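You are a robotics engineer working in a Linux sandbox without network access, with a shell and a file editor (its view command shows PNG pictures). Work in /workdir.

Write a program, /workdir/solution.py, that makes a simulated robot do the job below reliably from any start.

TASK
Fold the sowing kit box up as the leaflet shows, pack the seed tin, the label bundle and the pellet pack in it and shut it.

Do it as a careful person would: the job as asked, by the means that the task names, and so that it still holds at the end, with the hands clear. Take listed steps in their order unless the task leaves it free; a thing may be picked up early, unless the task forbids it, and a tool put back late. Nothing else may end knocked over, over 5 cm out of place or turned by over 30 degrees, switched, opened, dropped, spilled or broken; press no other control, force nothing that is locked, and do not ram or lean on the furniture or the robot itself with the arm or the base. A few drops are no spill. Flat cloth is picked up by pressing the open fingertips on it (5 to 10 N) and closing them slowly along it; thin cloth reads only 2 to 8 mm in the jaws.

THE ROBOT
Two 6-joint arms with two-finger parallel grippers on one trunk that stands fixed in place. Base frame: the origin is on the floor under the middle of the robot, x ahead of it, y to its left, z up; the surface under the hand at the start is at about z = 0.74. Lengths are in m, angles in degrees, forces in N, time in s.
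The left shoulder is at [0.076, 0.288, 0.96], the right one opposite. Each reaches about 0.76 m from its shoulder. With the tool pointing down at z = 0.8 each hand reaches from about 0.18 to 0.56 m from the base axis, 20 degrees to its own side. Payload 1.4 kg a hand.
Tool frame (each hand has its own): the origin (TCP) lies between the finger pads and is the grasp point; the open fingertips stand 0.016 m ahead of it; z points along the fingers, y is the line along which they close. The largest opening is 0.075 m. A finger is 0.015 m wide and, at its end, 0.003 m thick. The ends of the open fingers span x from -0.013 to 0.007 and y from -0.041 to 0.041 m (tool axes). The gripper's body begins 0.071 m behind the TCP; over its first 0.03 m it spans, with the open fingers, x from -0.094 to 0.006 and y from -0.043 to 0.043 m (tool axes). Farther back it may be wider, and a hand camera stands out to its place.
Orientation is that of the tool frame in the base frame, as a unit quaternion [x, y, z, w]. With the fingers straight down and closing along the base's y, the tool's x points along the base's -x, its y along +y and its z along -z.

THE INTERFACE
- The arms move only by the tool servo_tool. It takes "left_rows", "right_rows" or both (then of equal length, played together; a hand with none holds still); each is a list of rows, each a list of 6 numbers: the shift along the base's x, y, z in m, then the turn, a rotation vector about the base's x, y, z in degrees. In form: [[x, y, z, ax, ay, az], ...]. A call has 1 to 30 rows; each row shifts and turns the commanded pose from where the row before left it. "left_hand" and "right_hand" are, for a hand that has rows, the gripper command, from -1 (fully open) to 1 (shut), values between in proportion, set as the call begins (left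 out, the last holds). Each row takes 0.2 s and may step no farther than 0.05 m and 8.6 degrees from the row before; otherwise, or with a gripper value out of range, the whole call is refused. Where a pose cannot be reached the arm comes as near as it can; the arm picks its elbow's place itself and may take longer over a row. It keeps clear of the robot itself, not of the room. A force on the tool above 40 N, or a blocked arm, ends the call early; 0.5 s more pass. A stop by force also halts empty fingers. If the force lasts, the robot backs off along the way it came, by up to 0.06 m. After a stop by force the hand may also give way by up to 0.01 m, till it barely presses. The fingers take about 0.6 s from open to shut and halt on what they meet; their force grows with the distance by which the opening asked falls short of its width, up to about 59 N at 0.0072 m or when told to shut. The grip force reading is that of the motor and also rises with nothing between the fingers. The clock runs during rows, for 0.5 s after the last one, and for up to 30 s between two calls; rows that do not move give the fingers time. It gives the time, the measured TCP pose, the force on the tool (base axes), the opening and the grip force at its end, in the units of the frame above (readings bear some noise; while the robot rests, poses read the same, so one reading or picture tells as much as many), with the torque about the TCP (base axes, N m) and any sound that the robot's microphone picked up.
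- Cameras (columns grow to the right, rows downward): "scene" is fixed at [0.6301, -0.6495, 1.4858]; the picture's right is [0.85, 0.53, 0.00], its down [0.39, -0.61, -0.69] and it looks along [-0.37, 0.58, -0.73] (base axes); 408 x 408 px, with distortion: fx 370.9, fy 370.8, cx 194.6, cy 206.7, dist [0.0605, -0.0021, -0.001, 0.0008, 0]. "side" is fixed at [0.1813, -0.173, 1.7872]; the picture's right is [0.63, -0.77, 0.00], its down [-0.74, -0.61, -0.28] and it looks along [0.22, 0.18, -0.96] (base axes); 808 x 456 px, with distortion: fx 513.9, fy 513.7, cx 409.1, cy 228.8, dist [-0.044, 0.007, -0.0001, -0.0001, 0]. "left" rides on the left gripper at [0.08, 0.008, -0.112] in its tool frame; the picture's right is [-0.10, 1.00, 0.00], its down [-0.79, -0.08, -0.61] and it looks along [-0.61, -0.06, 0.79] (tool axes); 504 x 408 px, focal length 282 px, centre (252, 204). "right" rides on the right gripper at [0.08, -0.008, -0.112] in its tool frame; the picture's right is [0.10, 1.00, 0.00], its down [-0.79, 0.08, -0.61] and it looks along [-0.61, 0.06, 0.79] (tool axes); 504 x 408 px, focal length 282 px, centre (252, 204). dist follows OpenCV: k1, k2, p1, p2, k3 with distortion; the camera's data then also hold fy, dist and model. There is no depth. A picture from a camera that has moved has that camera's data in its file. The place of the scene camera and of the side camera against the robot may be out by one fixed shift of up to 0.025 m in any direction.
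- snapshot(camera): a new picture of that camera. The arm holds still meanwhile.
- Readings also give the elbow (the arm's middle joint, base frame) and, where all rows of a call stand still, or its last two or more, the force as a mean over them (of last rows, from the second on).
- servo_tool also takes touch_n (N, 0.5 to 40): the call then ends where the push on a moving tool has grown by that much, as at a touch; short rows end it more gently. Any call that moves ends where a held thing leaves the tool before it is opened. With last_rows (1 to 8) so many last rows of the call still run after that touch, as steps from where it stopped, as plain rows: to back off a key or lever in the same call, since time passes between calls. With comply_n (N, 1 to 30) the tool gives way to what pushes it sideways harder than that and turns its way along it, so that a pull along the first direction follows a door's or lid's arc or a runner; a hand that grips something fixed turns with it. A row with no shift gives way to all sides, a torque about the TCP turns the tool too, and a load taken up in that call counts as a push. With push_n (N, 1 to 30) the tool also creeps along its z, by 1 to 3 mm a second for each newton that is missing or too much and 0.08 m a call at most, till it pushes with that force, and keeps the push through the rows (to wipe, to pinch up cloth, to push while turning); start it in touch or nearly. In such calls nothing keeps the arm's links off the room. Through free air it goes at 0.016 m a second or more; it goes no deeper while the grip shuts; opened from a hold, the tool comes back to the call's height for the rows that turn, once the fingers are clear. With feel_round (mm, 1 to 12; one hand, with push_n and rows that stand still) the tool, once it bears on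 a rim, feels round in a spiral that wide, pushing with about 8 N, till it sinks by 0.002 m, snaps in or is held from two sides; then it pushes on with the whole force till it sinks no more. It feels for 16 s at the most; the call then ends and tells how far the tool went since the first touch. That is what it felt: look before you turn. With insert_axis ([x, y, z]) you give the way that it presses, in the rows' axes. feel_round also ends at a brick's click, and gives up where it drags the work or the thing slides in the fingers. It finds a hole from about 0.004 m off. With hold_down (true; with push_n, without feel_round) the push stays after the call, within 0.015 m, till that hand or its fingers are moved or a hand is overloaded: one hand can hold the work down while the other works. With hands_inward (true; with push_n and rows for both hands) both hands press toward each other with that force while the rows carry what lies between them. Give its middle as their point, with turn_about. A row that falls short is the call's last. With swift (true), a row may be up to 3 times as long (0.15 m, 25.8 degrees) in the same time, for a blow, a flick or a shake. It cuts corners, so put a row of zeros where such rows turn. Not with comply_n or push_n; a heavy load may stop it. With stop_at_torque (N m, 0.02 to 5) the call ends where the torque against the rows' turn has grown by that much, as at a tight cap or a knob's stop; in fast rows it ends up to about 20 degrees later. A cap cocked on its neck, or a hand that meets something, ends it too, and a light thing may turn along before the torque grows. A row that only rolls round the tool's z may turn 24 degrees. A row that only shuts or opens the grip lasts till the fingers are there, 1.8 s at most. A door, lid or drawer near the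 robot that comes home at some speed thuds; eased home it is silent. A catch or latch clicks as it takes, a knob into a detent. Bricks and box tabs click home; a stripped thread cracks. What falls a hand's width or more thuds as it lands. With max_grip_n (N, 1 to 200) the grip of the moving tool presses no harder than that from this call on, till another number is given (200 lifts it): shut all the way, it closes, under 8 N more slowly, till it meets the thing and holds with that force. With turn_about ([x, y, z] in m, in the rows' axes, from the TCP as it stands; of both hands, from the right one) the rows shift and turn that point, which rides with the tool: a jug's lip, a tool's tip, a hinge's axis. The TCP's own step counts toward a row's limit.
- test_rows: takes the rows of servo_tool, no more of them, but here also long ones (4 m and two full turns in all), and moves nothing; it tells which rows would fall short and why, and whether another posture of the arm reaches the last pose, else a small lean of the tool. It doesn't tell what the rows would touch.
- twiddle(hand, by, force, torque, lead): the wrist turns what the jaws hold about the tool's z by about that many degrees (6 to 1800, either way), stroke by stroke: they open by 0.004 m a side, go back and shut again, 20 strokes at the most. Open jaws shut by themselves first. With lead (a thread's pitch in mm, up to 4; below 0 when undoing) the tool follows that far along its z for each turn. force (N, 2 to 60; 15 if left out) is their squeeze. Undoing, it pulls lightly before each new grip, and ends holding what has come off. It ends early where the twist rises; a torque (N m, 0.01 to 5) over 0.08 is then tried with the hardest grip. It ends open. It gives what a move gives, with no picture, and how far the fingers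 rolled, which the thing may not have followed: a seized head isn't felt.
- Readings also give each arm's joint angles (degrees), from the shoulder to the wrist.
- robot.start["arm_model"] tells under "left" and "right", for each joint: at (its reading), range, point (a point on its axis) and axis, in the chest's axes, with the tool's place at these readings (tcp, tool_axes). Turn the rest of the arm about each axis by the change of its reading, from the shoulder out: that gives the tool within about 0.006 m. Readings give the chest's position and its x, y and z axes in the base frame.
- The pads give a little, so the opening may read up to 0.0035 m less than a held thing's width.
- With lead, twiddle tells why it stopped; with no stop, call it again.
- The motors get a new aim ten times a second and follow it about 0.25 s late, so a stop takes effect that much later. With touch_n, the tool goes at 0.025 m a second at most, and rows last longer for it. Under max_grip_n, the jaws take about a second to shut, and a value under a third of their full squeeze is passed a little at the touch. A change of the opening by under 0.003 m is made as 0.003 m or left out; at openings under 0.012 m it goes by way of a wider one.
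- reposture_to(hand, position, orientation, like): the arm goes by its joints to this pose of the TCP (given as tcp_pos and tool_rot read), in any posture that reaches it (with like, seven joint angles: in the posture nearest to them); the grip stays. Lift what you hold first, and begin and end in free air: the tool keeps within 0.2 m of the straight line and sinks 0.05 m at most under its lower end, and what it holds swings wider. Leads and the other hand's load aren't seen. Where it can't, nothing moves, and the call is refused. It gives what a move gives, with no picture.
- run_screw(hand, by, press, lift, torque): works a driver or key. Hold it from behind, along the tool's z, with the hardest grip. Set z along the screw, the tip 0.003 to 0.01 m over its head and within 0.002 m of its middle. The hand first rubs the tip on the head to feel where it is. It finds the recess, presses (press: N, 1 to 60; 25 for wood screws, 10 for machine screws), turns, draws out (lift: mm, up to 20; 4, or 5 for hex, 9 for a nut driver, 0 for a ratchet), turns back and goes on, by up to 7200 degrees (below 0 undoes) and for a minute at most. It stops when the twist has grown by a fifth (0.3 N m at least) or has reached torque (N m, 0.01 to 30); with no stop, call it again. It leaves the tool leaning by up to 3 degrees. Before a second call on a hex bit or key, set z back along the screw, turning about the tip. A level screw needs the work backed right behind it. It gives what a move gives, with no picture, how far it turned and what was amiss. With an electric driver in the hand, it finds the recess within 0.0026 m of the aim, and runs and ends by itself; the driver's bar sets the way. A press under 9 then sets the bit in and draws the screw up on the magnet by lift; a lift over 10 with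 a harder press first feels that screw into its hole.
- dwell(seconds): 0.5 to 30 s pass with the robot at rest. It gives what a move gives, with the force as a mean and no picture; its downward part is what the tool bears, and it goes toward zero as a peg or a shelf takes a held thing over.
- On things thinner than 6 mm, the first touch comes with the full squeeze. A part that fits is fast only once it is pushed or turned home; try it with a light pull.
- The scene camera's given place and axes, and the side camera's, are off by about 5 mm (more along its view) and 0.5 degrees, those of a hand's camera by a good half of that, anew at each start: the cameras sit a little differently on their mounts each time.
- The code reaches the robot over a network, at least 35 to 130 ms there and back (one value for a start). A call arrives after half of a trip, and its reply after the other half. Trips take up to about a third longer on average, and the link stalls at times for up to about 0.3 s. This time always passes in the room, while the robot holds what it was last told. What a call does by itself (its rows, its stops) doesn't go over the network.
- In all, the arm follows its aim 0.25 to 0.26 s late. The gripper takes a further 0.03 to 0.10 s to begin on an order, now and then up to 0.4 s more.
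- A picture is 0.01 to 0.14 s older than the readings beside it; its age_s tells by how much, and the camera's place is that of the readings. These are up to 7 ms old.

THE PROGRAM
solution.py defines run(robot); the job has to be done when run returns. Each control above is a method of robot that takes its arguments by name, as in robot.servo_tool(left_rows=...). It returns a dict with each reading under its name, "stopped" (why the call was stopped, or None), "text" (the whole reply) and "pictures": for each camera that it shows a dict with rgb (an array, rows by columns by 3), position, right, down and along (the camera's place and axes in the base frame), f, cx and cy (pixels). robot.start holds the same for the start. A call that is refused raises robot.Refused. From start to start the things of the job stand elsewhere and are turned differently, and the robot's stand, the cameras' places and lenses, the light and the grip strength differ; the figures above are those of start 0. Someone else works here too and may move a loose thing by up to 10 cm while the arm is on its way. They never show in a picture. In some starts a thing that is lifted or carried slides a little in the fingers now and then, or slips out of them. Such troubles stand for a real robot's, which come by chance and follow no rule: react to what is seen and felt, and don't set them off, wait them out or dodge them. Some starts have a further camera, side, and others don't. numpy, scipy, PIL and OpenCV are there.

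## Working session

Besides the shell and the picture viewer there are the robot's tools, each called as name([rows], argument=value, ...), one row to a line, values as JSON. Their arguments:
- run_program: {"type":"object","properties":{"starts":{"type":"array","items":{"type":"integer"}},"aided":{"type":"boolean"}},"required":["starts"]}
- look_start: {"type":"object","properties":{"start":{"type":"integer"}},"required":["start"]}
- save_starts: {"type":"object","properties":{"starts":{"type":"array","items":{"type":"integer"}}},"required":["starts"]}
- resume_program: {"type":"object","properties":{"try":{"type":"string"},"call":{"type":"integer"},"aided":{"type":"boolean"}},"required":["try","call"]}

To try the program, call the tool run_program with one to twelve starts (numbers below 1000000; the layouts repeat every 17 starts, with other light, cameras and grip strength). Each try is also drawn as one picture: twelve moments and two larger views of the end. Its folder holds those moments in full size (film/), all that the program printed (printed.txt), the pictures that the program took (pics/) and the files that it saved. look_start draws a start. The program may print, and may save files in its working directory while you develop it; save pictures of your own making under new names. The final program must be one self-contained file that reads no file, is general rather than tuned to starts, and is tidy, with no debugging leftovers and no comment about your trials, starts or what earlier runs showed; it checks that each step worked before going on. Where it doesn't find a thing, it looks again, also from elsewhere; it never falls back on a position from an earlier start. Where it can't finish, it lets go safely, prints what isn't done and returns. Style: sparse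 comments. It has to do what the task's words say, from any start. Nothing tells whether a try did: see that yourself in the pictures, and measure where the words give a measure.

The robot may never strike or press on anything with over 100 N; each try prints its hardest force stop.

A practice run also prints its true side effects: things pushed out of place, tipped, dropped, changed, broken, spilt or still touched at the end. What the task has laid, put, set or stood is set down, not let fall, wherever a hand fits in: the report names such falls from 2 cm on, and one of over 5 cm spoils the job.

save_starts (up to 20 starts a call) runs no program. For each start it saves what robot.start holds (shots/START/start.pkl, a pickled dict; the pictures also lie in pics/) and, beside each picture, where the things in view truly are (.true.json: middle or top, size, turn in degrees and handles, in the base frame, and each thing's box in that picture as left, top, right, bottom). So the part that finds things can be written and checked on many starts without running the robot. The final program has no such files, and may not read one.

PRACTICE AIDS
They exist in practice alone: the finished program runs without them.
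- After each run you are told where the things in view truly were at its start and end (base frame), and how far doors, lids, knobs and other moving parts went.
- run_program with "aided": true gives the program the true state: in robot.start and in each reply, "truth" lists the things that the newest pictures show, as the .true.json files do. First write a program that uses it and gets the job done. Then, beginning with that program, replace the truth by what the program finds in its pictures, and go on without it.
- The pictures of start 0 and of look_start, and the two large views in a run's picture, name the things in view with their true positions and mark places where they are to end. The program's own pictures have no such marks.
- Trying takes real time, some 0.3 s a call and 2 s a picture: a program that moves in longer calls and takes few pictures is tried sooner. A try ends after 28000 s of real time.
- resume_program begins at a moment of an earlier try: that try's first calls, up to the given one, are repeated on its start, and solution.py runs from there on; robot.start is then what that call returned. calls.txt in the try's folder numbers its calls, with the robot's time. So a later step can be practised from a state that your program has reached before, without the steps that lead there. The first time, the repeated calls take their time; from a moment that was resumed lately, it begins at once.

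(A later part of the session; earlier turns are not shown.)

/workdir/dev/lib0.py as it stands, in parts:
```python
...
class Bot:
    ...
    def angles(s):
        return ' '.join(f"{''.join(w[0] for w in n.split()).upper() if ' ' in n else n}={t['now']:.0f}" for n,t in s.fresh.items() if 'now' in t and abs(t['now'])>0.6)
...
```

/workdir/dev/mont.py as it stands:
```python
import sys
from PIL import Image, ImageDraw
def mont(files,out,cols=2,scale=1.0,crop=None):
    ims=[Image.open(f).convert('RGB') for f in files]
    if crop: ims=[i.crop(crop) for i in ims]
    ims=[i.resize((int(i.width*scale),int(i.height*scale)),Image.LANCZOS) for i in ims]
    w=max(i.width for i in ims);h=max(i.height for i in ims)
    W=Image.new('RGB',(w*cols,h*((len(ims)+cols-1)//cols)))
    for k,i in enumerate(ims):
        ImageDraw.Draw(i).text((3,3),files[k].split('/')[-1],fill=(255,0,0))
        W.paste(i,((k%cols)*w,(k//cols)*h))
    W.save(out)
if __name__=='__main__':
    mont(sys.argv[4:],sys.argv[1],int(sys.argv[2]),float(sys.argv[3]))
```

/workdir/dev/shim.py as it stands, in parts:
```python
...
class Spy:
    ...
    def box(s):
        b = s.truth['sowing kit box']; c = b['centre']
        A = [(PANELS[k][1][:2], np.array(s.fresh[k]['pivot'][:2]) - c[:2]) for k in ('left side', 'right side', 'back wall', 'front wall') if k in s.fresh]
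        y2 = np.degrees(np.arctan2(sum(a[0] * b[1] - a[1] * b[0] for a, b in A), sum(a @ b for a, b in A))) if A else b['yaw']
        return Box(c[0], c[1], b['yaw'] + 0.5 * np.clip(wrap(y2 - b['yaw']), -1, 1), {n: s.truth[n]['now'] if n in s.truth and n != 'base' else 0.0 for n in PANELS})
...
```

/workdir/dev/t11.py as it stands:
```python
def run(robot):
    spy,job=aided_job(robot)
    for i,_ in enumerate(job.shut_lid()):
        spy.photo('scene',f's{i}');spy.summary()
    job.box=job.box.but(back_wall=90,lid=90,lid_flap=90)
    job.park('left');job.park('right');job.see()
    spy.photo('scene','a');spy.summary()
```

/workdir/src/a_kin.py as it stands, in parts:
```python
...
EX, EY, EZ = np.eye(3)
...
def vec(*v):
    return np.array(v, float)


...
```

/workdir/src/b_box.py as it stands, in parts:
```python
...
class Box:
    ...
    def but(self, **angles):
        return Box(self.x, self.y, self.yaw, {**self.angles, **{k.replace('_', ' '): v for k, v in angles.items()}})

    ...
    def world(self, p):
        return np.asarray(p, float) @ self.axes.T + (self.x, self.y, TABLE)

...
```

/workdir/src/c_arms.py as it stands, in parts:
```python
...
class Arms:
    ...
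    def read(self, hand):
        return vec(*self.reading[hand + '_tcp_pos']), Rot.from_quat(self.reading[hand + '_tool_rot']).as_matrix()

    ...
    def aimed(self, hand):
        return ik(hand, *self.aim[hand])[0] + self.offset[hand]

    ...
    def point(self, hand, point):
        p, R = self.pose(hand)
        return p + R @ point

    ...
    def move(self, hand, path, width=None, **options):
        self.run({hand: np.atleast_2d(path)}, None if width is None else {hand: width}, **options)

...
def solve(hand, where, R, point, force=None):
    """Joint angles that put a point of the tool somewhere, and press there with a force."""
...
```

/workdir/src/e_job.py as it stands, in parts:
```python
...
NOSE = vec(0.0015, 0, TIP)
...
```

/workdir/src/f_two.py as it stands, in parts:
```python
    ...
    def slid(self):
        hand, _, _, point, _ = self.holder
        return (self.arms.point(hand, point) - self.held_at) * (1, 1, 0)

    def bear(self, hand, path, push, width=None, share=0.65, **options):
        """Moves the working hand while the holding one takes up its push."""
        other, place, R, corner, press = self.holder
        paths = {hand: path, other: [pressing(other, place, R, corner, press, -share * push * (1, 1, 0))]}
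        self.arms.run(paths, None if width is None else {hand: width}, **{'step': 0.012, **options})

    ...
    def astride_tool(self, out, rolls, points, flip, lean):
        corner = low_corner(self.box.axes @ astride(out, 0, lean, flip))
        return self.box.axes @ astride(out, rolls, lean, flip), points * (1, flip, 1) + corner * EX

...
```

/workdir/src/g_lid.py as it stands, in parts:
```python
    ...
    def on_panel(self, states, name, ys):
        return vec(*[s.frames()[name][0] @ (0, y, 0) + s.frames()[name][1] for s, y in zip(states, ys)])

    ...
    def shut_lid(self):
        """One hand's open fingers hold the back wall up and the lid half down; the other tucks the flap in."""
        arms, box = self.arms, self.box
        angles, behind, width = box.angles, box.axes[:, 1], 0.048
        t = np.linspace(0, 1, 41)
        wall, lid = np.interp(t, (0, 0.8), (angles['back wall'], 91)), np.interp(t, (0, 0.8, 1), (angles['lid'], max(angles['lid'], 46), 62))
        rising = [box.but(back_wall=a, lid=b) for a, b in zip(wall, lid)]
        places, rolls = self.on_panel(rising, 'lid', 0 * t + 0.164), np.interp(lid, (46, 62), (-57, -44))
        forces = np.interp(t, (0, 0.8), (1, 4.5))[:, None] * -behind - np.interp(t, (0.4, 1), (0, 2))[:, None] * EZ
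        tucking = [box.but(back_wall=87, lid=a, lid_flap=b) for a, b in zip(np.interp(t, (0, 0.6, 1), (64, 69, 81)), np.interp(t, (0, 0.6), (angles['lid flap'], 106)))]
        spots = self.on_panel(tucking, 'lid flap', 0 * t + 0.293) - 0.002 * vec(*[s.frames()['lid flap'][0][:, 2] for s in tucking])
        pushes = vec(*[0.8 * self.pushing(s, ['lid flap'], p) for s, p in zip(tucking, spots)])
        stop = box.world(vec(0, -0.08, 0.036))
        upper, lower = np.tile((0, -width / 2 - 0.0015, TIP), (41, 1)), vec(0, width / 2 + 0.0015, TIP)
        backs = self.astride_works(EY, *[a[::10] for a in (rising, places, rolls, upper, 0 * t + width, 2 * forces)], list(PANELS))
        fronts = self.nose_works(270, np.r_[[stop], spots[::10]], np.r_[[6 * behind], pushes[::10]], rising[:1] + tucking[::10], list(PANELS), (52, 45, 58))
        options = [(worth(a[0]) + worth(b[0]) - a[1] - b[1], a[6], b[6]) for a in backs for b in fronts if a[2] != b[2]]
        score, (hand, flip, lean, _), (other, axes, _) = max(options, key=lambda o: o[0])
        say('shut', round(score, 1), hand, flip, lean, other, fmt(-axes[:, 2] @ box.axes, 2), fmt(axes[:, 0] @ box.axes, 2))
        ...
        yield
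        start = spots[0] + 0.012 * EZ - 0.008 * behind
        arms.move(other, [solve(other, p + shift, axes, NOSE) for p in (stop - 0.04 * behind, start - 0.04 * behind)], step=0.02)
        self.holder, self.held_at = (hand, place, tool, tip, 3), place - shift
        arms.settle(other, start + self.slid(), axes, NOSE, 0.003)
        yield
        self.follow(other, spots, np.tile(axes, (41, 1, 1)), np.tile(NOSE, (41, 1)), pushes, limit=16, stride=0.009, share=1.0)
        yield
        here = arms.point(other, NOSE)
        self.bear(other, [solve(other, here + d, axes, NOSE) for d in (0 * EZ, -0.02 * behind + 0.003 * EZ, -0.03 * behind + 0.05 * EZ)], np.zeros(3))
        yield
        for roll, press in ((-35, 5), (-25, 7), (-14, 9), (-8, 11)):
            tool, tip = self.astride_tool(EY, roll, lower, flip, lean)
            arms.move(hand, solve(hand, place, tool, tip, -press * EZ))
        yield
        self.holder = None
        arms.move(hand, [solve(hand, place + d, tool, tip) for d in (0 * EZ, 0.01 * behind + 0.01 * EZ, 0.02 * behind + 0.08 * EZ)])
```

```bash
cd /workdir && python dev/mont.py pics/m.png 3 1.3 runs/056_start0/s0.png runs/056_start0/s1.png runs/056_start0/s2.png runs/056_start0/s3.png runs/056_start0/s4.png runs/056_start0/a.png; cat src/f_two.py; cat src/a_kin.py
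```

```text
    def stances(self, hand, spots, states, press):
        """Ways to press on the card with shut fingers: room, spheres, and what hold() needs."""
        R = leaning(*grid(range(0, 360, 45), (0, 15, 30, 42), range(0, 360, 30)))
        R = R[np.unique(np.round(R.reshape(-1, 9), 3) + 0.0, axis=0, return_index=True)[1]]
        corner = CORNERS[np.argmin(R[:, 2] @ CORNERS.T, axis=1)]
        found = []
        for rank, spot in enumerate(spots):
            place = self.box.world(vec(*spot, CARD))
            q, margin = ik(hand, place - apply(R, corner), R)
            keep = np.flatnonzero(margin > 7)
            room = np.minimum(margin[keep] - 4, 20)
            for box in states:
                room = np.minimum(room, self.rooms(hand, q[keep], 0, box, box.flat()))
            for i, r in zip(keep, room):
                if r > 3:
                    weak = max(press - most_press(hand, q[i], corner[i]), 0)
                    found.append((r - 0.3 * rank - 8 * (1 + R[i, 2, 2]) - weak, q[i], (hand, place, R[i], corner[i], press)))
        return sorted(found, key=lambda f: -f[0])[:400]

    def pair(self, works, spots, states, press, push, what):
        """The best way for one hand to work while the other holds against its push.
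        Works are (room, cost, hand, joints, aimed joints, width, result)."""
        best, result = -np.inf, None
        holds = {}
        for room, cost, hand, q, aims, width, value in sorted(works, key=lambda w: w[1] - worth(w[0]))[:120]:
            other = OTHER[hand]
            if other not in holds:
                found = self.stances(other, spots, states, press)
                postures = [[f[1], pressing(*f[2], -0.65 * push * (1, 1, 0))] for f in found]
                holds[other] = found, np.array(postures).reshape(-1, 2, 6)
            found, postures = holds[other]
            if not found or worth(room) - cost <= best:
                continue
            way = np.vstack([q, *[moved(hand, q[k], 0.06 * EZ) for k in (0, len(q) // 2)]])
            gaps = [sphere_gap(arm_spheres(hand, path, width)[:, None], arm_spheres(other, postures[:, k], 0)[None]).min(0)
                    for k, path in enumerate((way, aims))]
            crossed = np.maximum(SIDE[hand] * (vec(*[f[2][1][1] for f in found]) - fk(hand, q)[0][:, 1].mean()) + 0.04, 0)
            twist = np.abs(np.cross(fk(hand, q)[0].mean(0) - [f[2][1] for f in found], push)[:, 2])
            quality = np.minimum([f[0] for f in found], joint_room(postures[:, 1]) + 4) - 600 * np.maximum(twist - 0.25, 0) ** 2
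            total = worth(np.minimum.reduce([(gaps[0] - 0.012) * 500, (gaps[1] + 0.002) * 500, 0 * quality + room])) + 0.4 * quality - 8 - cost - 100 * crossed
            i = np.argmax(total)
            if total[i] > best:
                best, result = total[i], (value, found[i][2], total[i])
        if result is None:
            raise Trouble(f'no way to reach {what} with both hands')
        return result

    def hold(self, hand, place, R, point, press):
        arms = self.arms
        self.travel(hand, solve(hand, place + 0.07 * EZ, R, point), 0)
        lead = arms.settle(hand, place + 0.008 * EZ, R, point, 0.003)
        arms.move(hand, solve(hand, place + lead, R, point, -3 * EZ), step=0.004)
        place = np.r_[arms.point(hand, point)[:2], place[2]]
        arms.move(hand, pressing(hand, place, R, point, press), step=0.012)
        self.holder = hand, place, R, point, press
        self.held_at = arms.point(hand, point)

    def let_go(self):
        if not self.holder:
            return
        hand, place, R, point, _ = self.holder
        self.holder = None
        place = np.r_[self.arms.point(hand, point)[:2], place[2]]
        self.arms.move(hand, [solve(hand, place + h * EZ, R, point) for h in (0, 0.02, 0.07)], step=0.02)

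    def slid(self):
        hand, _, _, point, _ = self.holder
        return (self.arms.point(hand, point) - self.held_at) * (1, 1, 0)

    def bear(self, hand, path, push, width=None, share=0.65, **options):
        """Moves the working hand while the holding one takes up its push."""
        other, place, R, corner, press = self.holder
        paths = {hand: path, other: [pressing(other, place, R, corner, press, -share * push * (1, 1, 0))]}
        self.arms.run(paths, None if width is None else {hand: width}, **{'step': 0.012, **options})

    def follow(self, hand, places, R, point, forces, widths=None, limit=14, stride=0.008, **options):
        """Leads a point of the tool along places on the box, a stride ahead of where it has got to."""
        arms = self.arms
        way = np.r_[0, np.cumsum(np.linalg.norm(np.diff(places, axis=0), axis=1))]
        lead, felt, goal, stuck = np.zeros(6), forces[0], 0, 0
        for _ in range(int(2 * way[-1] / stride) + 6):
            aim = solve(hand, places[goal] + self.slid(), R[goal], point[goal], forces[goal]) + lead
            self.bear(hand, [aim], felt, None if widths is None else widths[goal], **options)
            here, felt = arms.point(hand, point[goal]) - self.slid(), arms.force(hand, point[goal])
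            at = np.argmin(np.linalg.norm(places - here, axis=1))
            say('      err', goal, at, fmt((places[goal] - here) @ self.box.axes * 1e3, 0), 'slid', fmt(self.slid() @ self.box.axes * 1e3, 0), 'ff', fmt(forces[goal] @ self.box.axes), 'felt', fmt(felt @ self.box.axes))
            stuck += np.linalg.norm(felt) > limit or -felt[2] > most_press(hand, arms.joints(hand), point[goal]) - 1
            if way[at] > way[-1] - 0.0015 or stuck > 1:
                break
            if not stuck:
                lead += 0.75 * (solve(hand, places[goal] + self.slid(), R[goal], point[goal]) - arms.joints(hand))
                goal = min(np.searchsorted(way, way[at] + stride), len(way) - 1)
        return at

    def touching(self, box, name, spot, R, shape):
        """Where the tool must be to touch the outer face of a panel with its nose over a spot; and the point that touches."""
        _, crease, out, outline = PANELS[name]
        axes, t = box.frames()[name]
        local = axes.T @ R
        p = np.r_[spot, 0] - local @ shape[0]
        points = p[:, None] + shape @ np.swapaxes(local, 1, 2)
        over = ((points[..., :2] > outline.min(0) - 0.007) & (points[..., :2] < outline.max(0) + 0.007)).all(-1)
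        depth = np.where(over, points[..., 2], -1)
        p[:, 2] -= depth.max(1)
        weight = np.exp((depth - depth.max(1, keepdims=True)) / 0.0005)
        return p @ axes.T + t, (weight @ shape) / weight.sum(1, keepdims=True)

    def pushing(self, box, creases, place):
        """The force at a place that holds these creases as the box has them."""
        levers = [np.cross(axis, place - point) for point, axis in map(box.hinge, creases)]
        moments = [self.box.spring(n, box.angles[n]) for n in creases]
        return np.linalg.lstsq(np.r_[levers, 0.006 * np.eye(3)], np.r_[moments, 0, 0, 0], rcond=None)[0]

    def take_hold(self, stance, hand, q, width):
        """Keeps the present hold where it leaves room for the other hand's path, else takes the new one."""
        if self.holder:
            here = self.box.local(self.holder[1])
            near = sphere_gap(arm_spheres(hand, q, width), self.arms.spheres(self.holder[0])).min() < 0.025
            if self.holder[0] == hand or near or np.linalg.norm(here - self.box.local(stance[1])) > 0.03:
                self.let_go()
        if not self.holder:
            self.park(hand)
            self.hold(*stance)

    def push(self, name, states, spot, creases, spots, press=20):
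        """Pushes a panel through these states with shut fingers."""
        box, arms = self.box, self.arms
        angles = vec(*[s.angles[name] for s in states])
        way = box.hinge(name)[1][2]
        turns = (0, 0.45, 0.8) if abs(way) > 0.5 else (0,)
        azimuth, tilt, spin, turn = grid(range(0, 360, 45), (0, 15, 30, 42), range(0, 360, 30), turns)
        shape, works = finger_points(0), []
        for hand in HANDS:
            keep = np.arange(len(spin))
            score = np.full(len(spin), 20.0)
            cost = 0.08 * tilt
            joints = np.zeros((len(spin), 6, 6))
            for k, n in enumerate(np.linspace(0, len(states) - 1, 6).round().astype(int)):
                R = leaning(azimuth[keep], tilt[keep], spin[keep] + way * turn[keep] * angles[n])
                p, point = self.touching(states[n], name, spot, R, shape)
                joints[keep, k], margin = ik(hand, p, R)
                ok = margin > 4
                keep, margin, point = keep[ok], margin[ok], point[ok]
                room = self.rooms(hand, joints[keep, k], 0, states[n], [name], tip=-1)
                score[keep] = np.minimum(score[keep], np.minimum(margin, room))
                stand_off = apply(R[ok], point - NOSE) @ states[n].frames()[name][0][:, 2]
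                cost[keep] += (140 if k < 4 else 50) * np.maximum(stand_off - 0.008, 0)
                keep = keep[score[keep] > 2]
            works += [(score[i], cost[i], hand, joints[i], joints[i], 0, (hand, i)) for i in keep]
        middle = states[len(states) // 2]
        place = middle.frames()[name][0] @ np.r_[spot, 0] + middle.frames()[name][1]
        (hand, i), stance, _ = self.pair(works, spots, states[::len(states) // 4], press, self.pushing(middle, creases, place), 'the ' + name)
        say(name, hand, azimuth[i], tilt[i], spin[i], turn[i], 'hold', stance[0], fmt(box.local(stance[1]) * 1e3), fmt(-stance[2][:, 2], 2))
        R = leaning(azimuth[i], tilt[i], spin[i] + way * turn[i] * angles)
        p, point = map(np.concatenate, zip(*[self.touching(s, name, spot, r[None], shape) for s, r in zip(states, R)]))
        places = p + apply(R, point)
        say('   contact', fmt(np.linalg.norm(point - NOSE, axis=1)[::6] * 1e3, 0), fmt([1e3 * (r @ (c - NOSE)) @ s.frames()[name][0][:, 2] for r, c, s in zip(R, point, states)][::6], 0))
        forces = [0.8 * self.pushing(s, creases, c) for s, c in zip(states, places)]
        self.take_hold(stance, hand, ik(hand, p, R)[0], 0)
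        start = places[0] - 0.016 * states[0].frames()[name][0][:, 2]
        self.travel(hand, solve(hand, start + 0.05 * EZ, R[0], point[0]), 0)
        arms.move(hand, solve(hand, start, R[0], point[0]), step=0.015)
        self.follow(hand, places, R, point, forces)
        back = np.flatnonzero(angles > rest_after(angles[-1]) - 35)[::-4]
        path = [solve(hand, places[k], R[k], point[k]) for k in back]
        last = back[-1]
        arms.move(hand, path + [solve(hand, places[last] + 0.05 * EZ, R[last], point[last])], step=0.02)

    def fold_ear(self, name, bend, spots):
        box = self.box
        side, crease, out, _ = PANELS[name]
        spot = vec(np.sign(crease[0]) * 0.099, crease[1] + 0.044 * out[1])
        states = [box.bent({name: a, side: np.interp(a, (0, 40, 150), (box.angles[side], min(box.angles[side], 81), min(box.angles[side], 81) - 4))}) for a in np.linspace(box.angles[name], bend, 49)]
        self.push(name, states, spot, [name], spots)
        box.angles[name] = rest_after(bend)

    def right_side(self, name, spots):
        box = self.box
        states = [box.bent({name: a}) for a in np.linspace(box.angles[name], 92, 13)]
        self.push(name, states, vec(np.sign(PANELS[name][1][0]) * 0.118, 0), [name], spots)

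    def astride_works(self, out, states, places, rolls, points, widths, forces, skip, cost=0.0):
        """The ways to lead a finger along places with the jaws across a crease."""
        works = []
        for hand, flip, lean in itertools.product(HANDS, (1, -1), range(-40, 41, 10)):
            R, point = self.astride_tool(out, rolls, points, flip, lean)
            q, margin = ik(hand, places - apply(R, point), R)
            if margin.min() > 3:
                aims = vec(*[solve(hand, *pose) for pose in zip(places, R, point, forces)])
                room = min(self.rooms(hand, a, w, s, skip) for a, w, s in zip(q, widths, states))
                room = min(room, margin.min(), joint_room(aims).min() + 4, 500 * trunk_gap(arm_spheres(hand, aims, WIDE)).min() + 4, 20)
                works.append((room, 0.15 * abs(lean) + cost, hand, q, aims, np.mean(widths), (hand, flip, lean, q)))
        return works

    def astride_tool(self, out, rolls, points, flip, lean):
        corner = low_corner(self.box.axes @ astride(out, 0, lean, flip))
        return self.box.axes @ astride(out, rolls, lean, flip), points * (1, flip, 1) + corner * EX

    def edge_path(self, name, states, spot, rolls, widths, bites):
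        """How the outer finger carries a flap by its edge through these states, its tip so far below that edge."""
        _, crease, out, _ = PANELS[name]
        frames = [s.frames()[name] for s in states]
        edge = crease + spot * np.cross(out, EZ) + reach_of(name) * out - CARD / 2 * EZ
        edges, radial = vec(*[t + R @ edge for R, t in frames]), vec(*[R @ out for R, _ in frames])
        slope = wrap(np.degrees(np.arctan2(radial[:, 2], radial @ self.box.axes @ out)) - 90) + 90
        bites = np.minimum(bites, np.where(slope < 90, (edges[:, 2] - TABLE - 0.004) / cosd(rolls), 1))
        down = np.where((slope > 90 + rolls)[:, None], radial, rot(self.box.hinge(name)[1], rolls) @ EZ)
        return edges - bites[:, None] * down, np.c_[0 * widths, widths / 2, 0 * widths + TIP], edges, radial

    def wall_path(self, name, angles, spot, last_roll):
        states = [self.box.bent({name: a}) for a in angles]
        rolls, widths = np.interp(angles, (50, 130), (-10, last_roll)), np.interp(angles, (45, 90), (0.05, 0.02))
        places, points, edges, radial = self.edge_path(name, states, spot, rolls, widths, np.interp(angles, (80, 130), (0.015, 0.008)))
        forces = vec(*[0.8 * self.pushing(s, [name], p) for s, p in zip(states, edges)])
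        return states, places, rolls, points, widths, forces - np.interp(angles, (20, 55), (4.5, 0))[:, None] * radial

    def fold_over(self, name, bend, spots, holds):
        """Bends a flap whose edge is off the table right over, so that it springs back to upright."""
        arms, out = self.arms, PANELS[name][2]
        works = []
        for spot, last_roll in itertools.product(spots, (-25, -10, 10)):
            path = self.wall_path(name, np.linspace(self.box.angles[name], bend, 7), spot, last_roll)
            found = self.astride_works(out, *path, self.box.flat() + [name], 0.05 * abs(last_roll + 10) + 40 * abs(spot - spots[0]))
            works += [(*w[:6], (*w[6], spot, last_roll)) for w in found]
        (hand, flip, lean, q, spot, last_roll), stance, _ = self.pair(works, holds, path[0], 16, path[5][1], 'the ' + name)
        say(name, hand, flip, lean, spot, last_roll, 'hold', stance[0], fmt(self.box.local(stance[1]) * 1e3), fmt(-stance[2][:, 2] @ self.box.axes, 2))
        self.take_hold(stance, hand, q, 0.04)
        angles = np.linspace(self.box.angles[name], bend, 61)
        states, places, rolls, points, widths, forces = self.wall_path(name, angles, spot, last_roll)
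< truncated lines 231-259 >
...works(-EY, *path, FRONT), holds, path[0], 14, forces[30], 'the front wall')
        say('front', hand, flip, lean, 'hold', stance[0], fmt(self.box.local(stance[1]) * 1e3), fmt(-stance[2][:, 2] @ self.box.axes, 2))
        self.take_hold(stance, hand, q, 0.04)
        R, point = self.astride_tool(-EY, rolls, points, flip, lean)
        self.come_to(hand, places[0] - 0.012 * self.box.axes[:, 1], R[0], point[0], 0.04)
        at = self.follow(hand, places, R, point, forces, widths, limit=9, stride=0.012)
        back = np.arange(at, min(at - 1, 14), -4)
        self.leave(hand, places[back], R[back], point[back])
        self.box = self.front(rest_after(wall[at]), 25)

    def roll_path(self, spot):
        """The inner fingertip bears on the inner wall while the outer finger comes to back the front wall."""
        angles = self.box.angles
        first, begun = angles['front wall'], angles['wall top'] + angles['inner wall']
        hooked = begun > 70
        wall = np.r_[np.linspace(first, 91, 30), np.full(41, 91)]
        over = np.r_[np.interp(range(30), (18, 29), (begun, max(begun, 50))), np.linspace(max(begun, 50), 180, 42)[1:]]
        rolls = np.interp(over, (100, 150, 180), (-25, 0, 8))
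        states = [self.front(a, b) for a, b in zip(wall, over)]
        frames = [s.frames() for s in states]
        hover = np.interp(wall, (80, 91), (0.006 * hooked, 0))
        places = vec(*[f['inner wall'][0] @ (spot, y, -h) + f['inner wall'][1] for f, h, y in zip(frames, hover, np.interp(over, (90, 150), (-0.165, -0.17)))])
        outside = vec(*[np.linspace((0, -0.08, 0), (0, -0.1255, 0), 46) @ f['front wall'][0].T + f['front wall'][1] for f in frames])
        spans = (outside - places[:, None]) @ self.box.axes @ astride(-EY, rolls, 0, 1)
        widths = np.where(spans[..., 2] < 0.003, spans[..., 1], 0).max(1)
        widths = widths if hooked else np.maximum(widths, np.interp(over, (90, 135), (0.056, 0.025), right=0))
        forces = vec(*[0.8 * self.pushing(s, FRONT[int(a > 85):], p) for s, a, p in zip(states, wall, places)])
        if hooked:
            forces[:30] = np.linspace(1, 4, 30)[:, None] * self.box.axes[:, 1]
        backed = np.clip((over - 110) / 25, 0, 1)[:, None]
        points = np.c_[0 * widths, -widths / 2 - np.interp(over, (60, 120), (0.003, 0)), 0 * widths + TIP]
        return states, places, rolls, points, widths, forces * (1 - backed) - 4 * backed * EZ

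    def ridge_stance(self, hand, x, box, beside):
        """A way to lay the sloping back of the shut fingers across the wall top."""
        R = self.box.axes @ leaning(*grid((60, 75, 90, 105, 120, 240, 255, 270, 285, 300), (25, 33, 41), (0,)))
        R = R @ rot(EZ, np.degrees(np.arctan2(R[:, 2, 1], R[:, 2, 0])))
        place, point = self.box.world(vec(x, -0.072, 0.054)), vec(-0.012, 0, TIP - 0.009)
        q, margin = ik(hand, place - R @ point, R)
        room = np.minimum.reduce([margin - 3, self.rooms(hand, q, 0, box, FRONT + ['left front ear', 'right front ear']),
                                  500 * sphere_gap(arm_spheres(hand, q, 0), beside) - 8])
        weak = vec(*[max(22 - most_press(hand, a, point), 0) for a in q])
        score = worth(room) - weak - 0.15 * np.abs(np.degrees(np.arccos(-R[:, 2, 2])) - 41)
        return score.max(), (hand, place, R[np.argmax(score)], point)

    def roll_front(self, holds):
        """Rolls the wall over the ears, holds it together and presses its tabs home with the other hand."""
        arms, works = self.arms, []
        for spot in (0.035, -0.035):
            path = [a[::10] for a in self.roll_path(spot)]
            for room, cost, hand, q, aims, width, value in self.astride_works(-EY, *path, FRONT + ['left front ear', 'right front ear', 'base']):
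                beside = arm_spheres(hand, q[-1], 0.01)
                score, ridge = max((self.ridge_stance(OTHER[hand], x * spot, path[0][-1], beside) for x in (-0.7, -1.3)), key=lambda r: r[0])
                works.append((room, cost + 0.7 * (20 - score), hand, q, aims, width, (*value, spot, ridge)))
        (hand, flip, lean, q, spot, ridge), stance, total = self.pair(works, holds, path[0], 14, path[5][3], 'the front wall')
        states, places, rolls, points, widths, forces = self.roll_path(spot)
        say('roll', round(total, 1), hand, flip, lean, spot, 'hold', stance[0], fmt(self.box.local(stance[1]) * 1e3), fmt(-stance[2][:, 2] @ self.box.axes, 2),
            'top', fmt(self.box.local(ridge[1]) * 1e3), fmt(-ridge[2][:, 2] @ self.box.axes, 2), fmt(ridge[2][:, 0] @ self.box.axes, 2), fmt(widths[::5] * 1e3, 0))
        self.take_hold(stance, hand, q, 0.04)
        R, point = self.astride_tool(-EY, rolls, points, flip, lean)
        self.come_to(hand, places[0] - 0.014 * self.box.axes[:, 1] + 0.004 * EZ, R[0], point[0], widths[0])
        at = self.follow(hand, places, R, point, forces, widths, limit=20, max_grip_n=22)
        say('jaws', arms.jaws(hand, 0, 22), arms.reading[hand + '_grip_force'])
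        here = arms.point(hand, point[-1])
        self.bear(hand, [solve(hand, here, R[-1], point[-1], -8 * EZ)], np.zeros(3))
        self.let_go()
        other, place, axes, corner = ridge
        place = place + (arms.point(hand, NOSE) - place) @ self.box.axes[:, 1] * self.box.axes[:, 1]
        self.hold(other, place, axes, corner, 6)
        for f in (10, 14, 18, 22, 26):
            arms.move(other, pressing(other, self.holder[1], axes, corner, f), step=0.012)
        arms.move(hand, solve(hand, here, R[-1], point[-1]))
        arms.jaws(hand, 0.014)
        self.leave(hand, here[None], R[-1:], point[-1:], 0.04)
        self.let_go()

    def lift_edge(self, name, spots):
        """One fingertip pins the card beside a crease while the other catches the flap's edge and rolls it up."""
        arms, box = self.arms, self.box
        _, crease, out, _ = PANELS[name]
        inset = 0.0035 if name == 'inner wall' else 0.009
        width, span = reach_of(name) + inset + 0.011, reach_of(name) * cosd(box.angles[name]) + inset
        parked = {h: arm_spheres(OTHER[h], PARK[OTHER[h]], WIDE) for h in HANDS}

        def pad(R, flip, opening, share=1.0):
            return vec(low_corner(R), -flip * (opening / 2 + 0.001) * (2 * share - 1), TIP)

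        options = []
        for hand, flip, lean, spot, top in itertools.product(HANDS, (1, -1), range(-30, 31, 10), spots, (55, 48, 42)):
            place = box.world(crease + spot * np.cross(out, EZ) - inset * out + CARD / 2 * EZ)
            R = box.axes @ astride(out, np.linspace(-3, top, 4), lean, flip)
            point = pad(R[0], flip, width)
            q, margin = ik(hand, place - R @ point, R)
            if margin.min() > 2:
                aims = vec(*[pressing(hand, place, r, point, 20) for r in R])
                margin = min(margin.min(), joint_room(aims).min() + 3, 500 * trunk_gap(arm_spheres(hand, aims, WIDE)).min())
                weak = max(19 - most_press(hand, q[0], point), 0)
                cost = 0.25 * abs(lean) + 30 * abs(spot - spots[0]) + 1.5 * weak + (55 - top) ** 2 / 30
                keywords = dict(width=width, box=box, skip=box.flat() + [name], other=parked[hand])
                options.append((cost, hand, q, margin, keywords, (hand, flip, lean, top, place)))
        hand, flip, lean, top, place = self.choose(options, 'the ' + name)
        say('lift', name, hand, flip, lean, top, fmt(box.local(place) * 1e3))
        axis, flat = box.hinge(name)[1], box.angles[name] < 5
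        R = box.axes @ astride(out, -2.6 if flat else 2, lean, flip)

        def at(place, roll, opening, press, share=1.0):
            axes, point = rot(axis, roll) @ R, pad(R, flip, opening, share)
            return pressing(hand, place + axes @ (point - pad(R, flip, opening)), axes, point, press)

        def anchor():
            return arms.point(hand, pad(R, flip, arms.width(hand)))

        self.let_go()
        self.park(OTHER[hand])
        self.travel(hand, at(place + 0.06 * EZ, 0, width, 0), width)
        lead = arms.settle(hand, place + 0.008 * EZ, R, pad(R, flip, width))
        arms.move(hand, at(place + lead, 0, width, 2), step=0.004)
        arms.move(hand, at(np.r_[anchor()[:2], place[2]], 0, width, 19, 0.6 if flat else 1), step=0.012)
        arms.move(hand, at(anchor(), 0, span, 19, 0.75 if flat else 1), 0, step=0.002, max_grip_n=16)
        held = arms.jaws(hand, 0, 16, wait=2)
        say('  shut', round(held * 1e3, 1), 'expected', round(span * 1e3, 1))
        place, rolls = anchor(), np.linspace(0, top + 3, 20)
        if held > 0.02:
            arms.move(hand, [at(place, a, held - 0.007 * a / top, 19) for a in rolls[1:]])
        roll = rolls[-1] * (held > 0.02)
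        arms.move(hand, at(anchor(), roll, width, 5), width, step=0.003, max_grip_n=200)
        place = anchor() - 0.004 * box.axes @ out
        arms.move(hand, [at(place + h * EZ, roll * share, width, 0) for h, share in ((0.006, 1), (0.012, 0.6), (0.03, 0.2), (0.07, 0))])
import itertools
import re

import cv2
import numpy as np
from scipy.ndimage import gaussian_filter, map_coordinates
from scipy.optimize import least_squares
from scipy.spatial.transform import Rotation as Rot

HANDS = ('left', 'right')
SIDE = {'left': 1, 'right': -1}
OTHER = {'left': 'right', 'right': 'left'}
EX, EY, EZ = np.eye(3)
DOWN = np.diag([-1.0, 1.0, -1.0])
TABLE = 0.74
TIP = 0.016
WIDE = 0.075
WRIST = np.array([0.044, 0.0, 0.1663])
LIMITS = np.array([[-148, 148], [-88, 118], [2, 175], [-88, 88], [-88, 88], [-118, 118]])
STIFFNESS = np.array([80.0, 80.0, 80.0, 10.0, 10.0, 10.0])


def vec(*v):
    return np.array(v, float)


def unit(v):
    v = np.asarray(v, float)
    return v / np.linalg.norm(v, axis=-1, keepdims=True)


def sind(a):
    return np.sin(np.radians(a))


def cosd(a):
    return np.cos(np.radians(a))


def wrap(a, period=360):
    return (a + period / 2) % period - period / 2


def rot(axis, deg):
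    x, y, z = axis
    k = np.array([[0, -z, y], [z, 0, -x], [-y, x, 0]], float)
    a = np.asarray(deg, float)[..., None, None]
    return np.eye(3) + sind(a) * k + (1 - cosd(a)) * (k @ k)


def rotvec(R):
    return Rot.from_matrix(R).as_rotvec(degrees=True)


def apply(R, v):
    return (R @ np.asarray(v, float)[..., None])[..., 0]


def shoulder(hand):
    return vec(0.06, 0.3 * SIDE[hand], 0.96)


def chain(hand, q):
    """Tool position and axes, joint points and joint axes for joint angles q (..., 6)."""
    q = np.asarray(q, float)
    p = np.broadcast_to(shoulder(hand), q.shape[:-1] + (3,))
    R = np.eye(3)
    points, axes = [], []
    links = ((EZ, 0, (0.02, 0, 0)), (EY, 0, (0, 0, 0.264)), (EY, -90, (0.245, 0, 0.06)),
             (EY, -90, (0, 0, -0.074)), (EX, 0, (0, 0, 0)), (EZ, 0, DOWN @ WRIST))
    for i, (axis, zero, link) in enumerate(links):
        R = R @ rot(axis, q[..., i] + zero)
        points.append(p)
        axes.append(R @ axis)
        p = p + R @ np.array(link, float)
    return p, R @ DOWN, np.stack(points, -2), np.stack(axes, -2)


def fk(hand, q):
    return chain(hand, q)[:2]


def ik(hand, p, R):
    """Joint angles for a tool pose, and how far (degrees) they stay from their limits."""
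    w = p - R @ WRIST - shoulder(hand)
    turn = np.degrees(np.arctan2(w[..., 1], w[..., 0]))
    M = rot(EZ, -turn) @ R @ DOWN
    pitch = np.degrees(np.arctan2(M[..., 0, 2], M[..., 2, 2]))
    lean = np.degrees(np.arcsin(np.clip(-M[..., 1, 2], -1, 1)))
    roll = np.degrees(np.arctan2(M[..., 1, 0], M[..., 1, 1]))
    r = np.hypot(w[..., 0], w[..., 1]) - 0.02 + 0.074 * sind(pitch)
    z = w[..., 2] + 0.074 * cosd(pitch)
    upper, fore, d = 0.264, np.hypot(0.245, 0.06), np.hypot(r, z)
    bend = np.arccos(np.clip((d * d - upper ** 2 - fore ** 2) / (2 * upper * fore), -1, 1))
    lift = np.degrees(np.arctan2(r, z) - np.arctan2(fore * np.sin(bend), upper + fore * np.cos(bend)))
    elbow = np.degrees(bend + np.arctan2(0.06, 0.245))
    q = np.stack([turn, lift, elbow, pitch + 180 - lift - elbow, lean, roll], -1)
    return q, np.minimum(joint_room(q), (upper + fore - d) * 500)


def joint_room(q):
    return np.minimum(q - LIMITS[:, 0], LIMITS[:, 1] - q).min(-1)


def jacobian(hand, q, point):
    p, R, points, axes = chain(hand, q)
    return np.cross(axes, p + R @ point - points).T


def hand_spheres(hand, width):
    rows = [(-0.044, 0, -0.10, 0.032), (-0.044, 0, -0.135, 0.032), (-0.044, 0, -0.166, 0.035),
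            (-0.078, 0, -0.092, 0.022), (0.085, 0.008 * SIDE[hand], -0.118, 0.026), (0.03, 0, -0.125, 0.012)]
    for s in (-1, 1):
        y = s * width / 2
        rows += [(0.001, y + s * 0.002, 0.010, 0.007), (-0.005, y + s * 0.005, -0.008, 0.013),
                 (-0.008, y + s * 0.012, -0.038, 0.018), (-0.035, y + s * 0.012, -0.042, 0.02),
                 (-0.015, s * 0.03, -0.072, 0.022), (-0.06, s * 0.03, -0.072, 0.022)]
    return np.array(rows)


def arm_spheres(hand, q, width):
    """Spheres (..., n, 4) that wrap the hand and the forearm."""
    p, R, joints, axes = chain(hand, q)
    s = hand_spheres(hand, width)
    t = vec(0, 0.2, 0.4, 0.6, 0.8, 1)[:, None]
    centres = np.concatenate([p[..., None, :] + s[:, :3] @ np.swapaxes(R, -1, -2),
                              joints[..., 4:5, :] + 0.068 * axes[..., 4:5, :],
                              joints[..., 3:4, :] * (1 - t) + joints[..., 2:3, :] * t], -2)
    radii = np.r_[s[:, 3], 0.043, 0.05, [0.04] * 5]
    return np.concatenate([centres, np.broadcast_to(radii[:, None], centres.shape[:-1] + (1,))], -1)


def sphere_gap(a, b):
    d = np.linalg.norm(a[..., :, None, :3] - b[..., None, :, :3], axis=-1)
    return (d - a[..., :, None, 3] - b[..., None, :, 3]).min((-1, -2))


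def trunk_gap(spheres):
    s = spheres[..., :-3, :]
    front = np.where(s[..., 2] - s[..., 3] < 0.87, 0.16, 0.125)
    return (s[..., 0] - s[..., 3] - front).min(-1)


def finger_points(width, levels=25):
    """Points on the fingers' edges (tool frame); the first lies midway between their tips."""
    rows = [(0.0015, 0, TIP)]
    for z in np.linspace(TIP, -0.058, levels):
        back = max(-0.004 - 0.9 * (TIP - z), -0.056)
        thick = np.interp(z, (-0.058, -0.04, -0.02, 0, TIP), (0.03, 0.024, 0.015, 0.008, 0.003))
        for x in np.linspace(back, 0.007, 2 + int(-back / 0.012)):
            rows += [(x, s * (width / 2 + t), z) for s in (-1, 1) for t in (0, thick)]
    return np.array(rows)


def hand_points(hand, width):
    """Points on the surface of the fingers, the rail, the motor and the camera (tool frame)."""
    rows = list(finger_points(width, 11)[1:])
    rows += itertools.product(np.linspace(-0.08, 0.008, 6), np.linspace(-0.048, 0.048, 7), (-0.062, -0.088))
    rows += itertools.product((-0.094,), (-0.018, 0, 0.018), (-0.075, -0.093, -0.112))
    eye = vec(0.088, 0.008 * SIDE[hand], -0.122)
    rows += [eye + rot(EY, -38) @ d for d in itertools.product((-0.021, 0, 0.021), (-0.021, 0.021), (-0.012, 0.012))]
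    rows += [(x, 0, -0.125) for x in (0.01, 0.03, 0.05)]
    return np.array(rows)
```

View /workdir/pics/m.png

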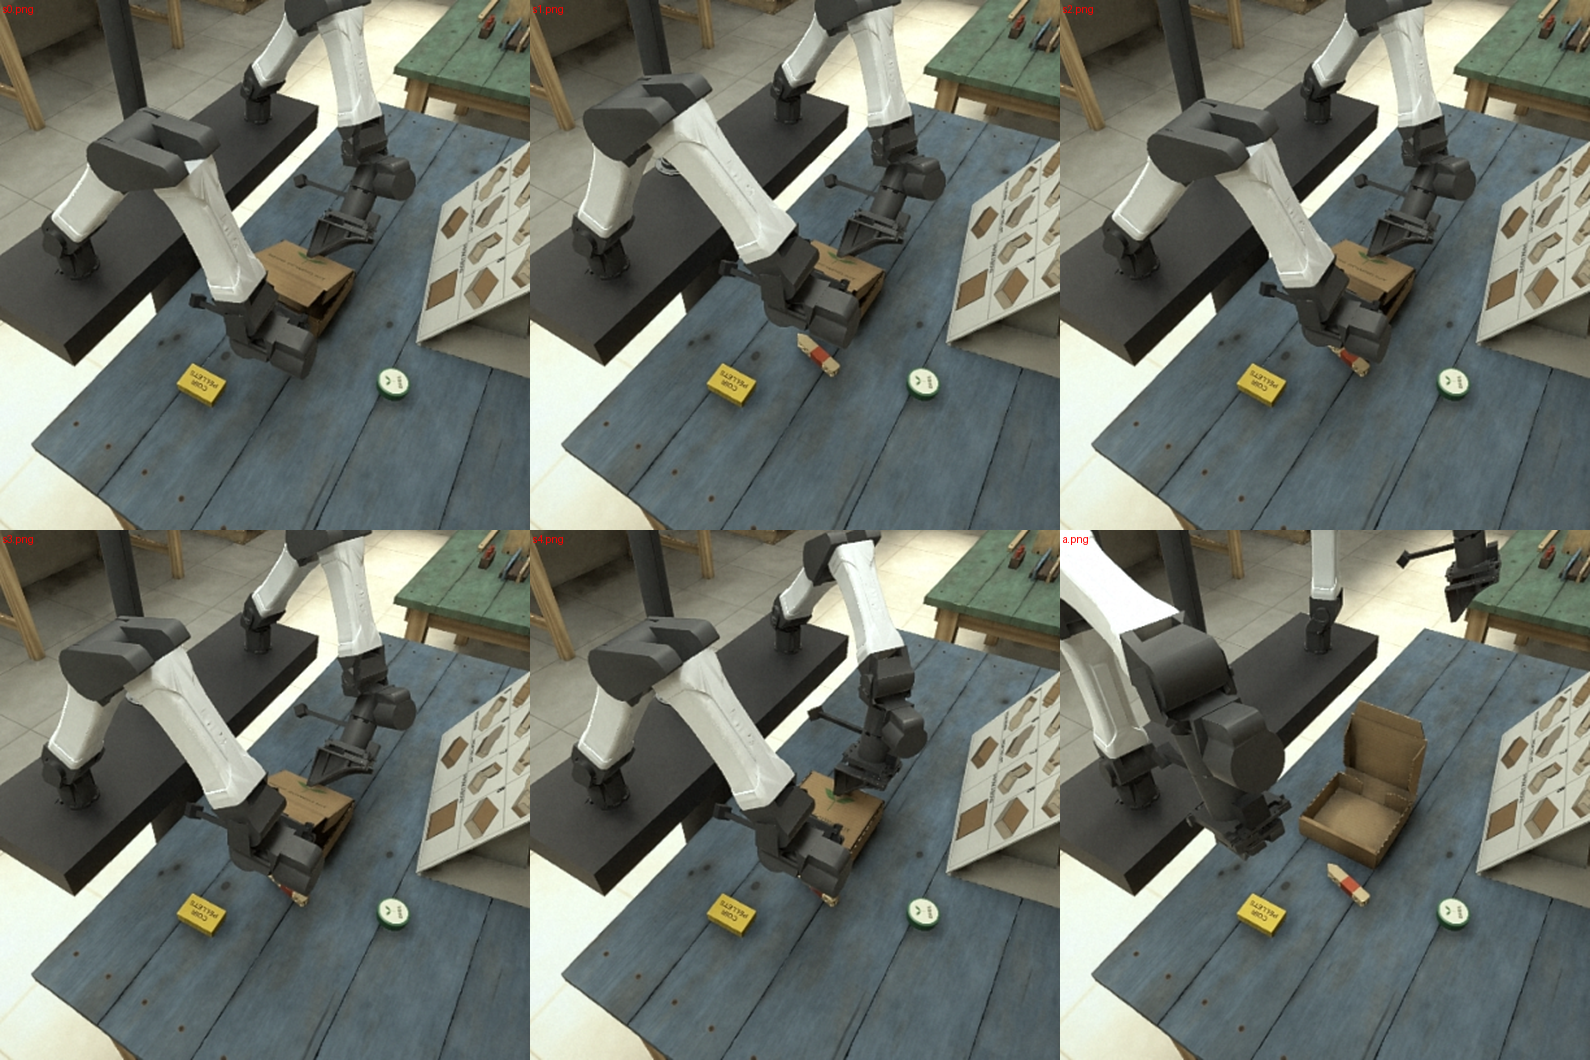

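```bash
cd /workdir && python - <<'E'
s=open('src/g_lid.py').read()
a=s.index("        tucking = [box.but(")
b=s.index("        spots = self.on_panel(tucking")
s=s[:a]+"        tucking = [box.but(back_wall=87, lid=a, lid_flap=b) for a, b in zip(64 + 6 * t, np.interp(t, (0, 1), (angles['lid flap'], 106)))]\n"+s[b:]
a=s.index("        here = arms.point(other, NOSE)\n        self.bear(other, [solve(other, here + d")
s=s[:a]+'''        here = arms.point(other, NOSE)
        lead = arms.aimed(other) - solve(other, here, axes, NOSE)

        def closing(roll, force):
            (tool, low), (_, high) = (self.astride_tool(EY, roll, p, flip, lean) for p in (lower, upper[0]))
            return solve(hand, place + tool @ (high - low), tool, high, force)

        for roll, press, sink in ((-38, 6, 0.007), (-32, 8, 0.014), (-27, 9, 0.021)):
            arms.run({hand: [closing(roll, -press * EZ - 4 * behind)], other: [solve(other, here - sink * EZ, axes, NOSE) + lead]}, step=0.008)
        yield
        here = arms.point(other, NOSE)
        top = box.world(vec(0, -0.05, 0.053)) + self.slid()
        arms.run({hand: [closing(-25, -9 * EZ - behind)], other: [solve(other, here + d, axes, NOSE) for d in (0 * EZ, -0.015 * behind + 0.003 * EZ, -0.02 * behind + 0.05 * EZ)]}, step=0.015)
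        yield
        arms.move(other, solve(other, top + 0.05 * EZ, axes, NOSE), step=0.015)
        for press in (1, 4, 8):
            arms.move(other, solve(other, top, axes, NOSE, -press * EZ), step=0.012)
        yield
        self.holder = None
        tool, tip = self.astride_tool(EY, -20, lower, flip, lean)
        arms.move(hand, [solve(hand, place + d, tool, tip) for d in (0 * EZ, 0.01 * behind + 0.01 * EZ, 0.02 * behind + 0.08 * EZ)])
        arms.move(other, [solve(other, top + z * EZ, axes, NOSE) for z in (0, 0.02, 0.08)], step=0.012)
'''
open('src/g_lid.py','w').write(s)
E
./mk dev/t11.py 0 054 727
```

```text
dry ok, calls 42
```

resume_program(try="runs/054_start0", call=727, aided=true)

```text
start 0: the program ran to its end; ended at 1282 s after 46 calls; force stops 0; side effects: none; picture: runs/057_start0/film.png
truly, at the start (base frame, m): sowing kit box middle [0.406, 0.093, 0.741], turned 16.0 degrees; seed tin middle [0.613, -0.158, 0.75], turned 118.0 degrees; sowing kit box inside top [0.406, 0.094, 0.743], turned 16.0 degrees; label bundle middle [0.431, -0.2, 0.749], turned -17.0 degrees; pellet pack middle [0.342, -0.332, 0.75], turned -178.0 degrees; sowing kit box left side middle [0.305, 0.063, 0.741], turned to -0.0 degrees (shut 90.0, open 0.0); sowing kit box left back ear middle [0.277, 0.159, 0.741], turned to 0.0 degrees (shut 90.0, open 0.0); sowing kit box left front ear middle [0.334, -0.036, 0.741], turned to -0.0 degrees (shut 90.0, open 0.0); sowing kit box back wall middle [0.378, 0.189, 0.741], turned to -0.0 degrees (shut 90.0, open 0.0); sowing kit box front wall middle [0.435, -0.004, 0.741], turned to -0.0 degrees (shut 90.0, open 0.0); sowing kit box wall top middle [0.442, -0.03, 0.741], turned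 to -0.0 degrees (shut 90.0, open 0.0); sowing kit box inner wall middle [0.45, -0.056, 0.741], turned to 0.0 degrees (shut 90.0, open 0.0); sowing kit box right side middle [0.508, 0.122, 0.741], turned to -0.0 degrees (shut 90.0, open 0.0); sowing kit box left lid wing middle [0.258, 0.257, 0.741], turned to 0.0 degrees (shut 90.0, open 0.0); sowing kit box lid middle [0.351, 0.281, 0.741], turned to 0.0 degrees (shut 90.0, open 0.0); sowing kit box right back ear middle [0.479, 0.218, 0.741], turned to 0.0 degrees (shut 90.0, open 0.0)
truly, at the end (base frame, m): sowing kit box middle [0.376, -0.063, 0.741], turned 0.0 degrees; seed tin middle [0.613, -0.158, 0.75], turned 118.0 degrees; sowing kit box inside top [0.376, -0.061, 0.743], turned 0.0 degrees; label bundle middle [0.431, -0.2, 0.749], turned -17.0 degrees; pellet pack middle [0.342, -0.332, 0.75], turned -178.0 degrees; sowing kit box wall top middle [0.376, -0.137, 0.79], turned to 86.0 degrees (shut 90.0, open 0.0); sowing kit box front wall middle [0.376, -0.14, 0.766], turned to 89.4 degrees (shut 90.0, open 0.0); sowing kit box inner wall middle [0.376, -0.133, 0.766], turned to 93.2 degrees (shut 90.0, open 0.0); sowing kit box lid flap middle [0.376, -0.128, 0.763], turned to 84.6 degrees (shut 90.0, open 0.0); sowing kit box lid middle [0.376, -0.056, 0.786], turned to 95.1 degrees (shut 90.0, open 0.0); sowing kit box left side middle [0.294, -0.063, 0.766], turned to 89.7 degrees (shut 90.0, open 0.0); sowing kit box right side middle [0.457, -0.063, 0.766], turned to 89.7 degrees (shut 90.0, open 0.0); sowing kit box right lid wing middle [0.45, -0.059, 0.768], turned to 98.5 degrees (shut 90.0, open 0.0); leaflet middle [0.672, 0.172, 0.873], turned -79.0 degrees; sowing kit box back wall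 middle [0.376, 0.014, 0.766], turned to 87.6 degrees (shut 90.0, open 0.0)
truly, parts that move: sowing kit box left side turns from 90 (shut) to 0 (open) degrees: -0 at the start, -0 to 89.7 on the way, 89.7 at the end; sowing kit box left back ear turns from 90 (shut) to 0 (open) degrees: 0 at the start, 0 to 90 on the way, 89.5 at the end; sowing kit box left front ear turns from 90 (shut) to 0 (open) degrees: -0 at the start, -0 to -0 on the way, -0 at the end; sowing kit box back wall turns from 90 (shut) to 0 (open) degrees: -0 at the start, -0 to 90.5 on the way, 87.6 at the end; sowing kit box front wall turns from 90 (shut) to 0 (open) degrees: -0 at the start, -0 to 89.4 on the way, 89.4 at the end; sowing kit box wall top turns from 90 (shut) to 0 (open) degrees: -0 at the start, -0 to 86.2 on the way, 86 at the end; sowing kit box inner wall turns from 90 (shut) to 0 (open) degrees: 0 at the start, 0 to 93.2 on the way, 93.2 at the end; sowing kit box right side turns from 90 (shut) to 0 (open) degrees: -0 at the start, -0 to 89.7 on the way, 89.7 at the end
```

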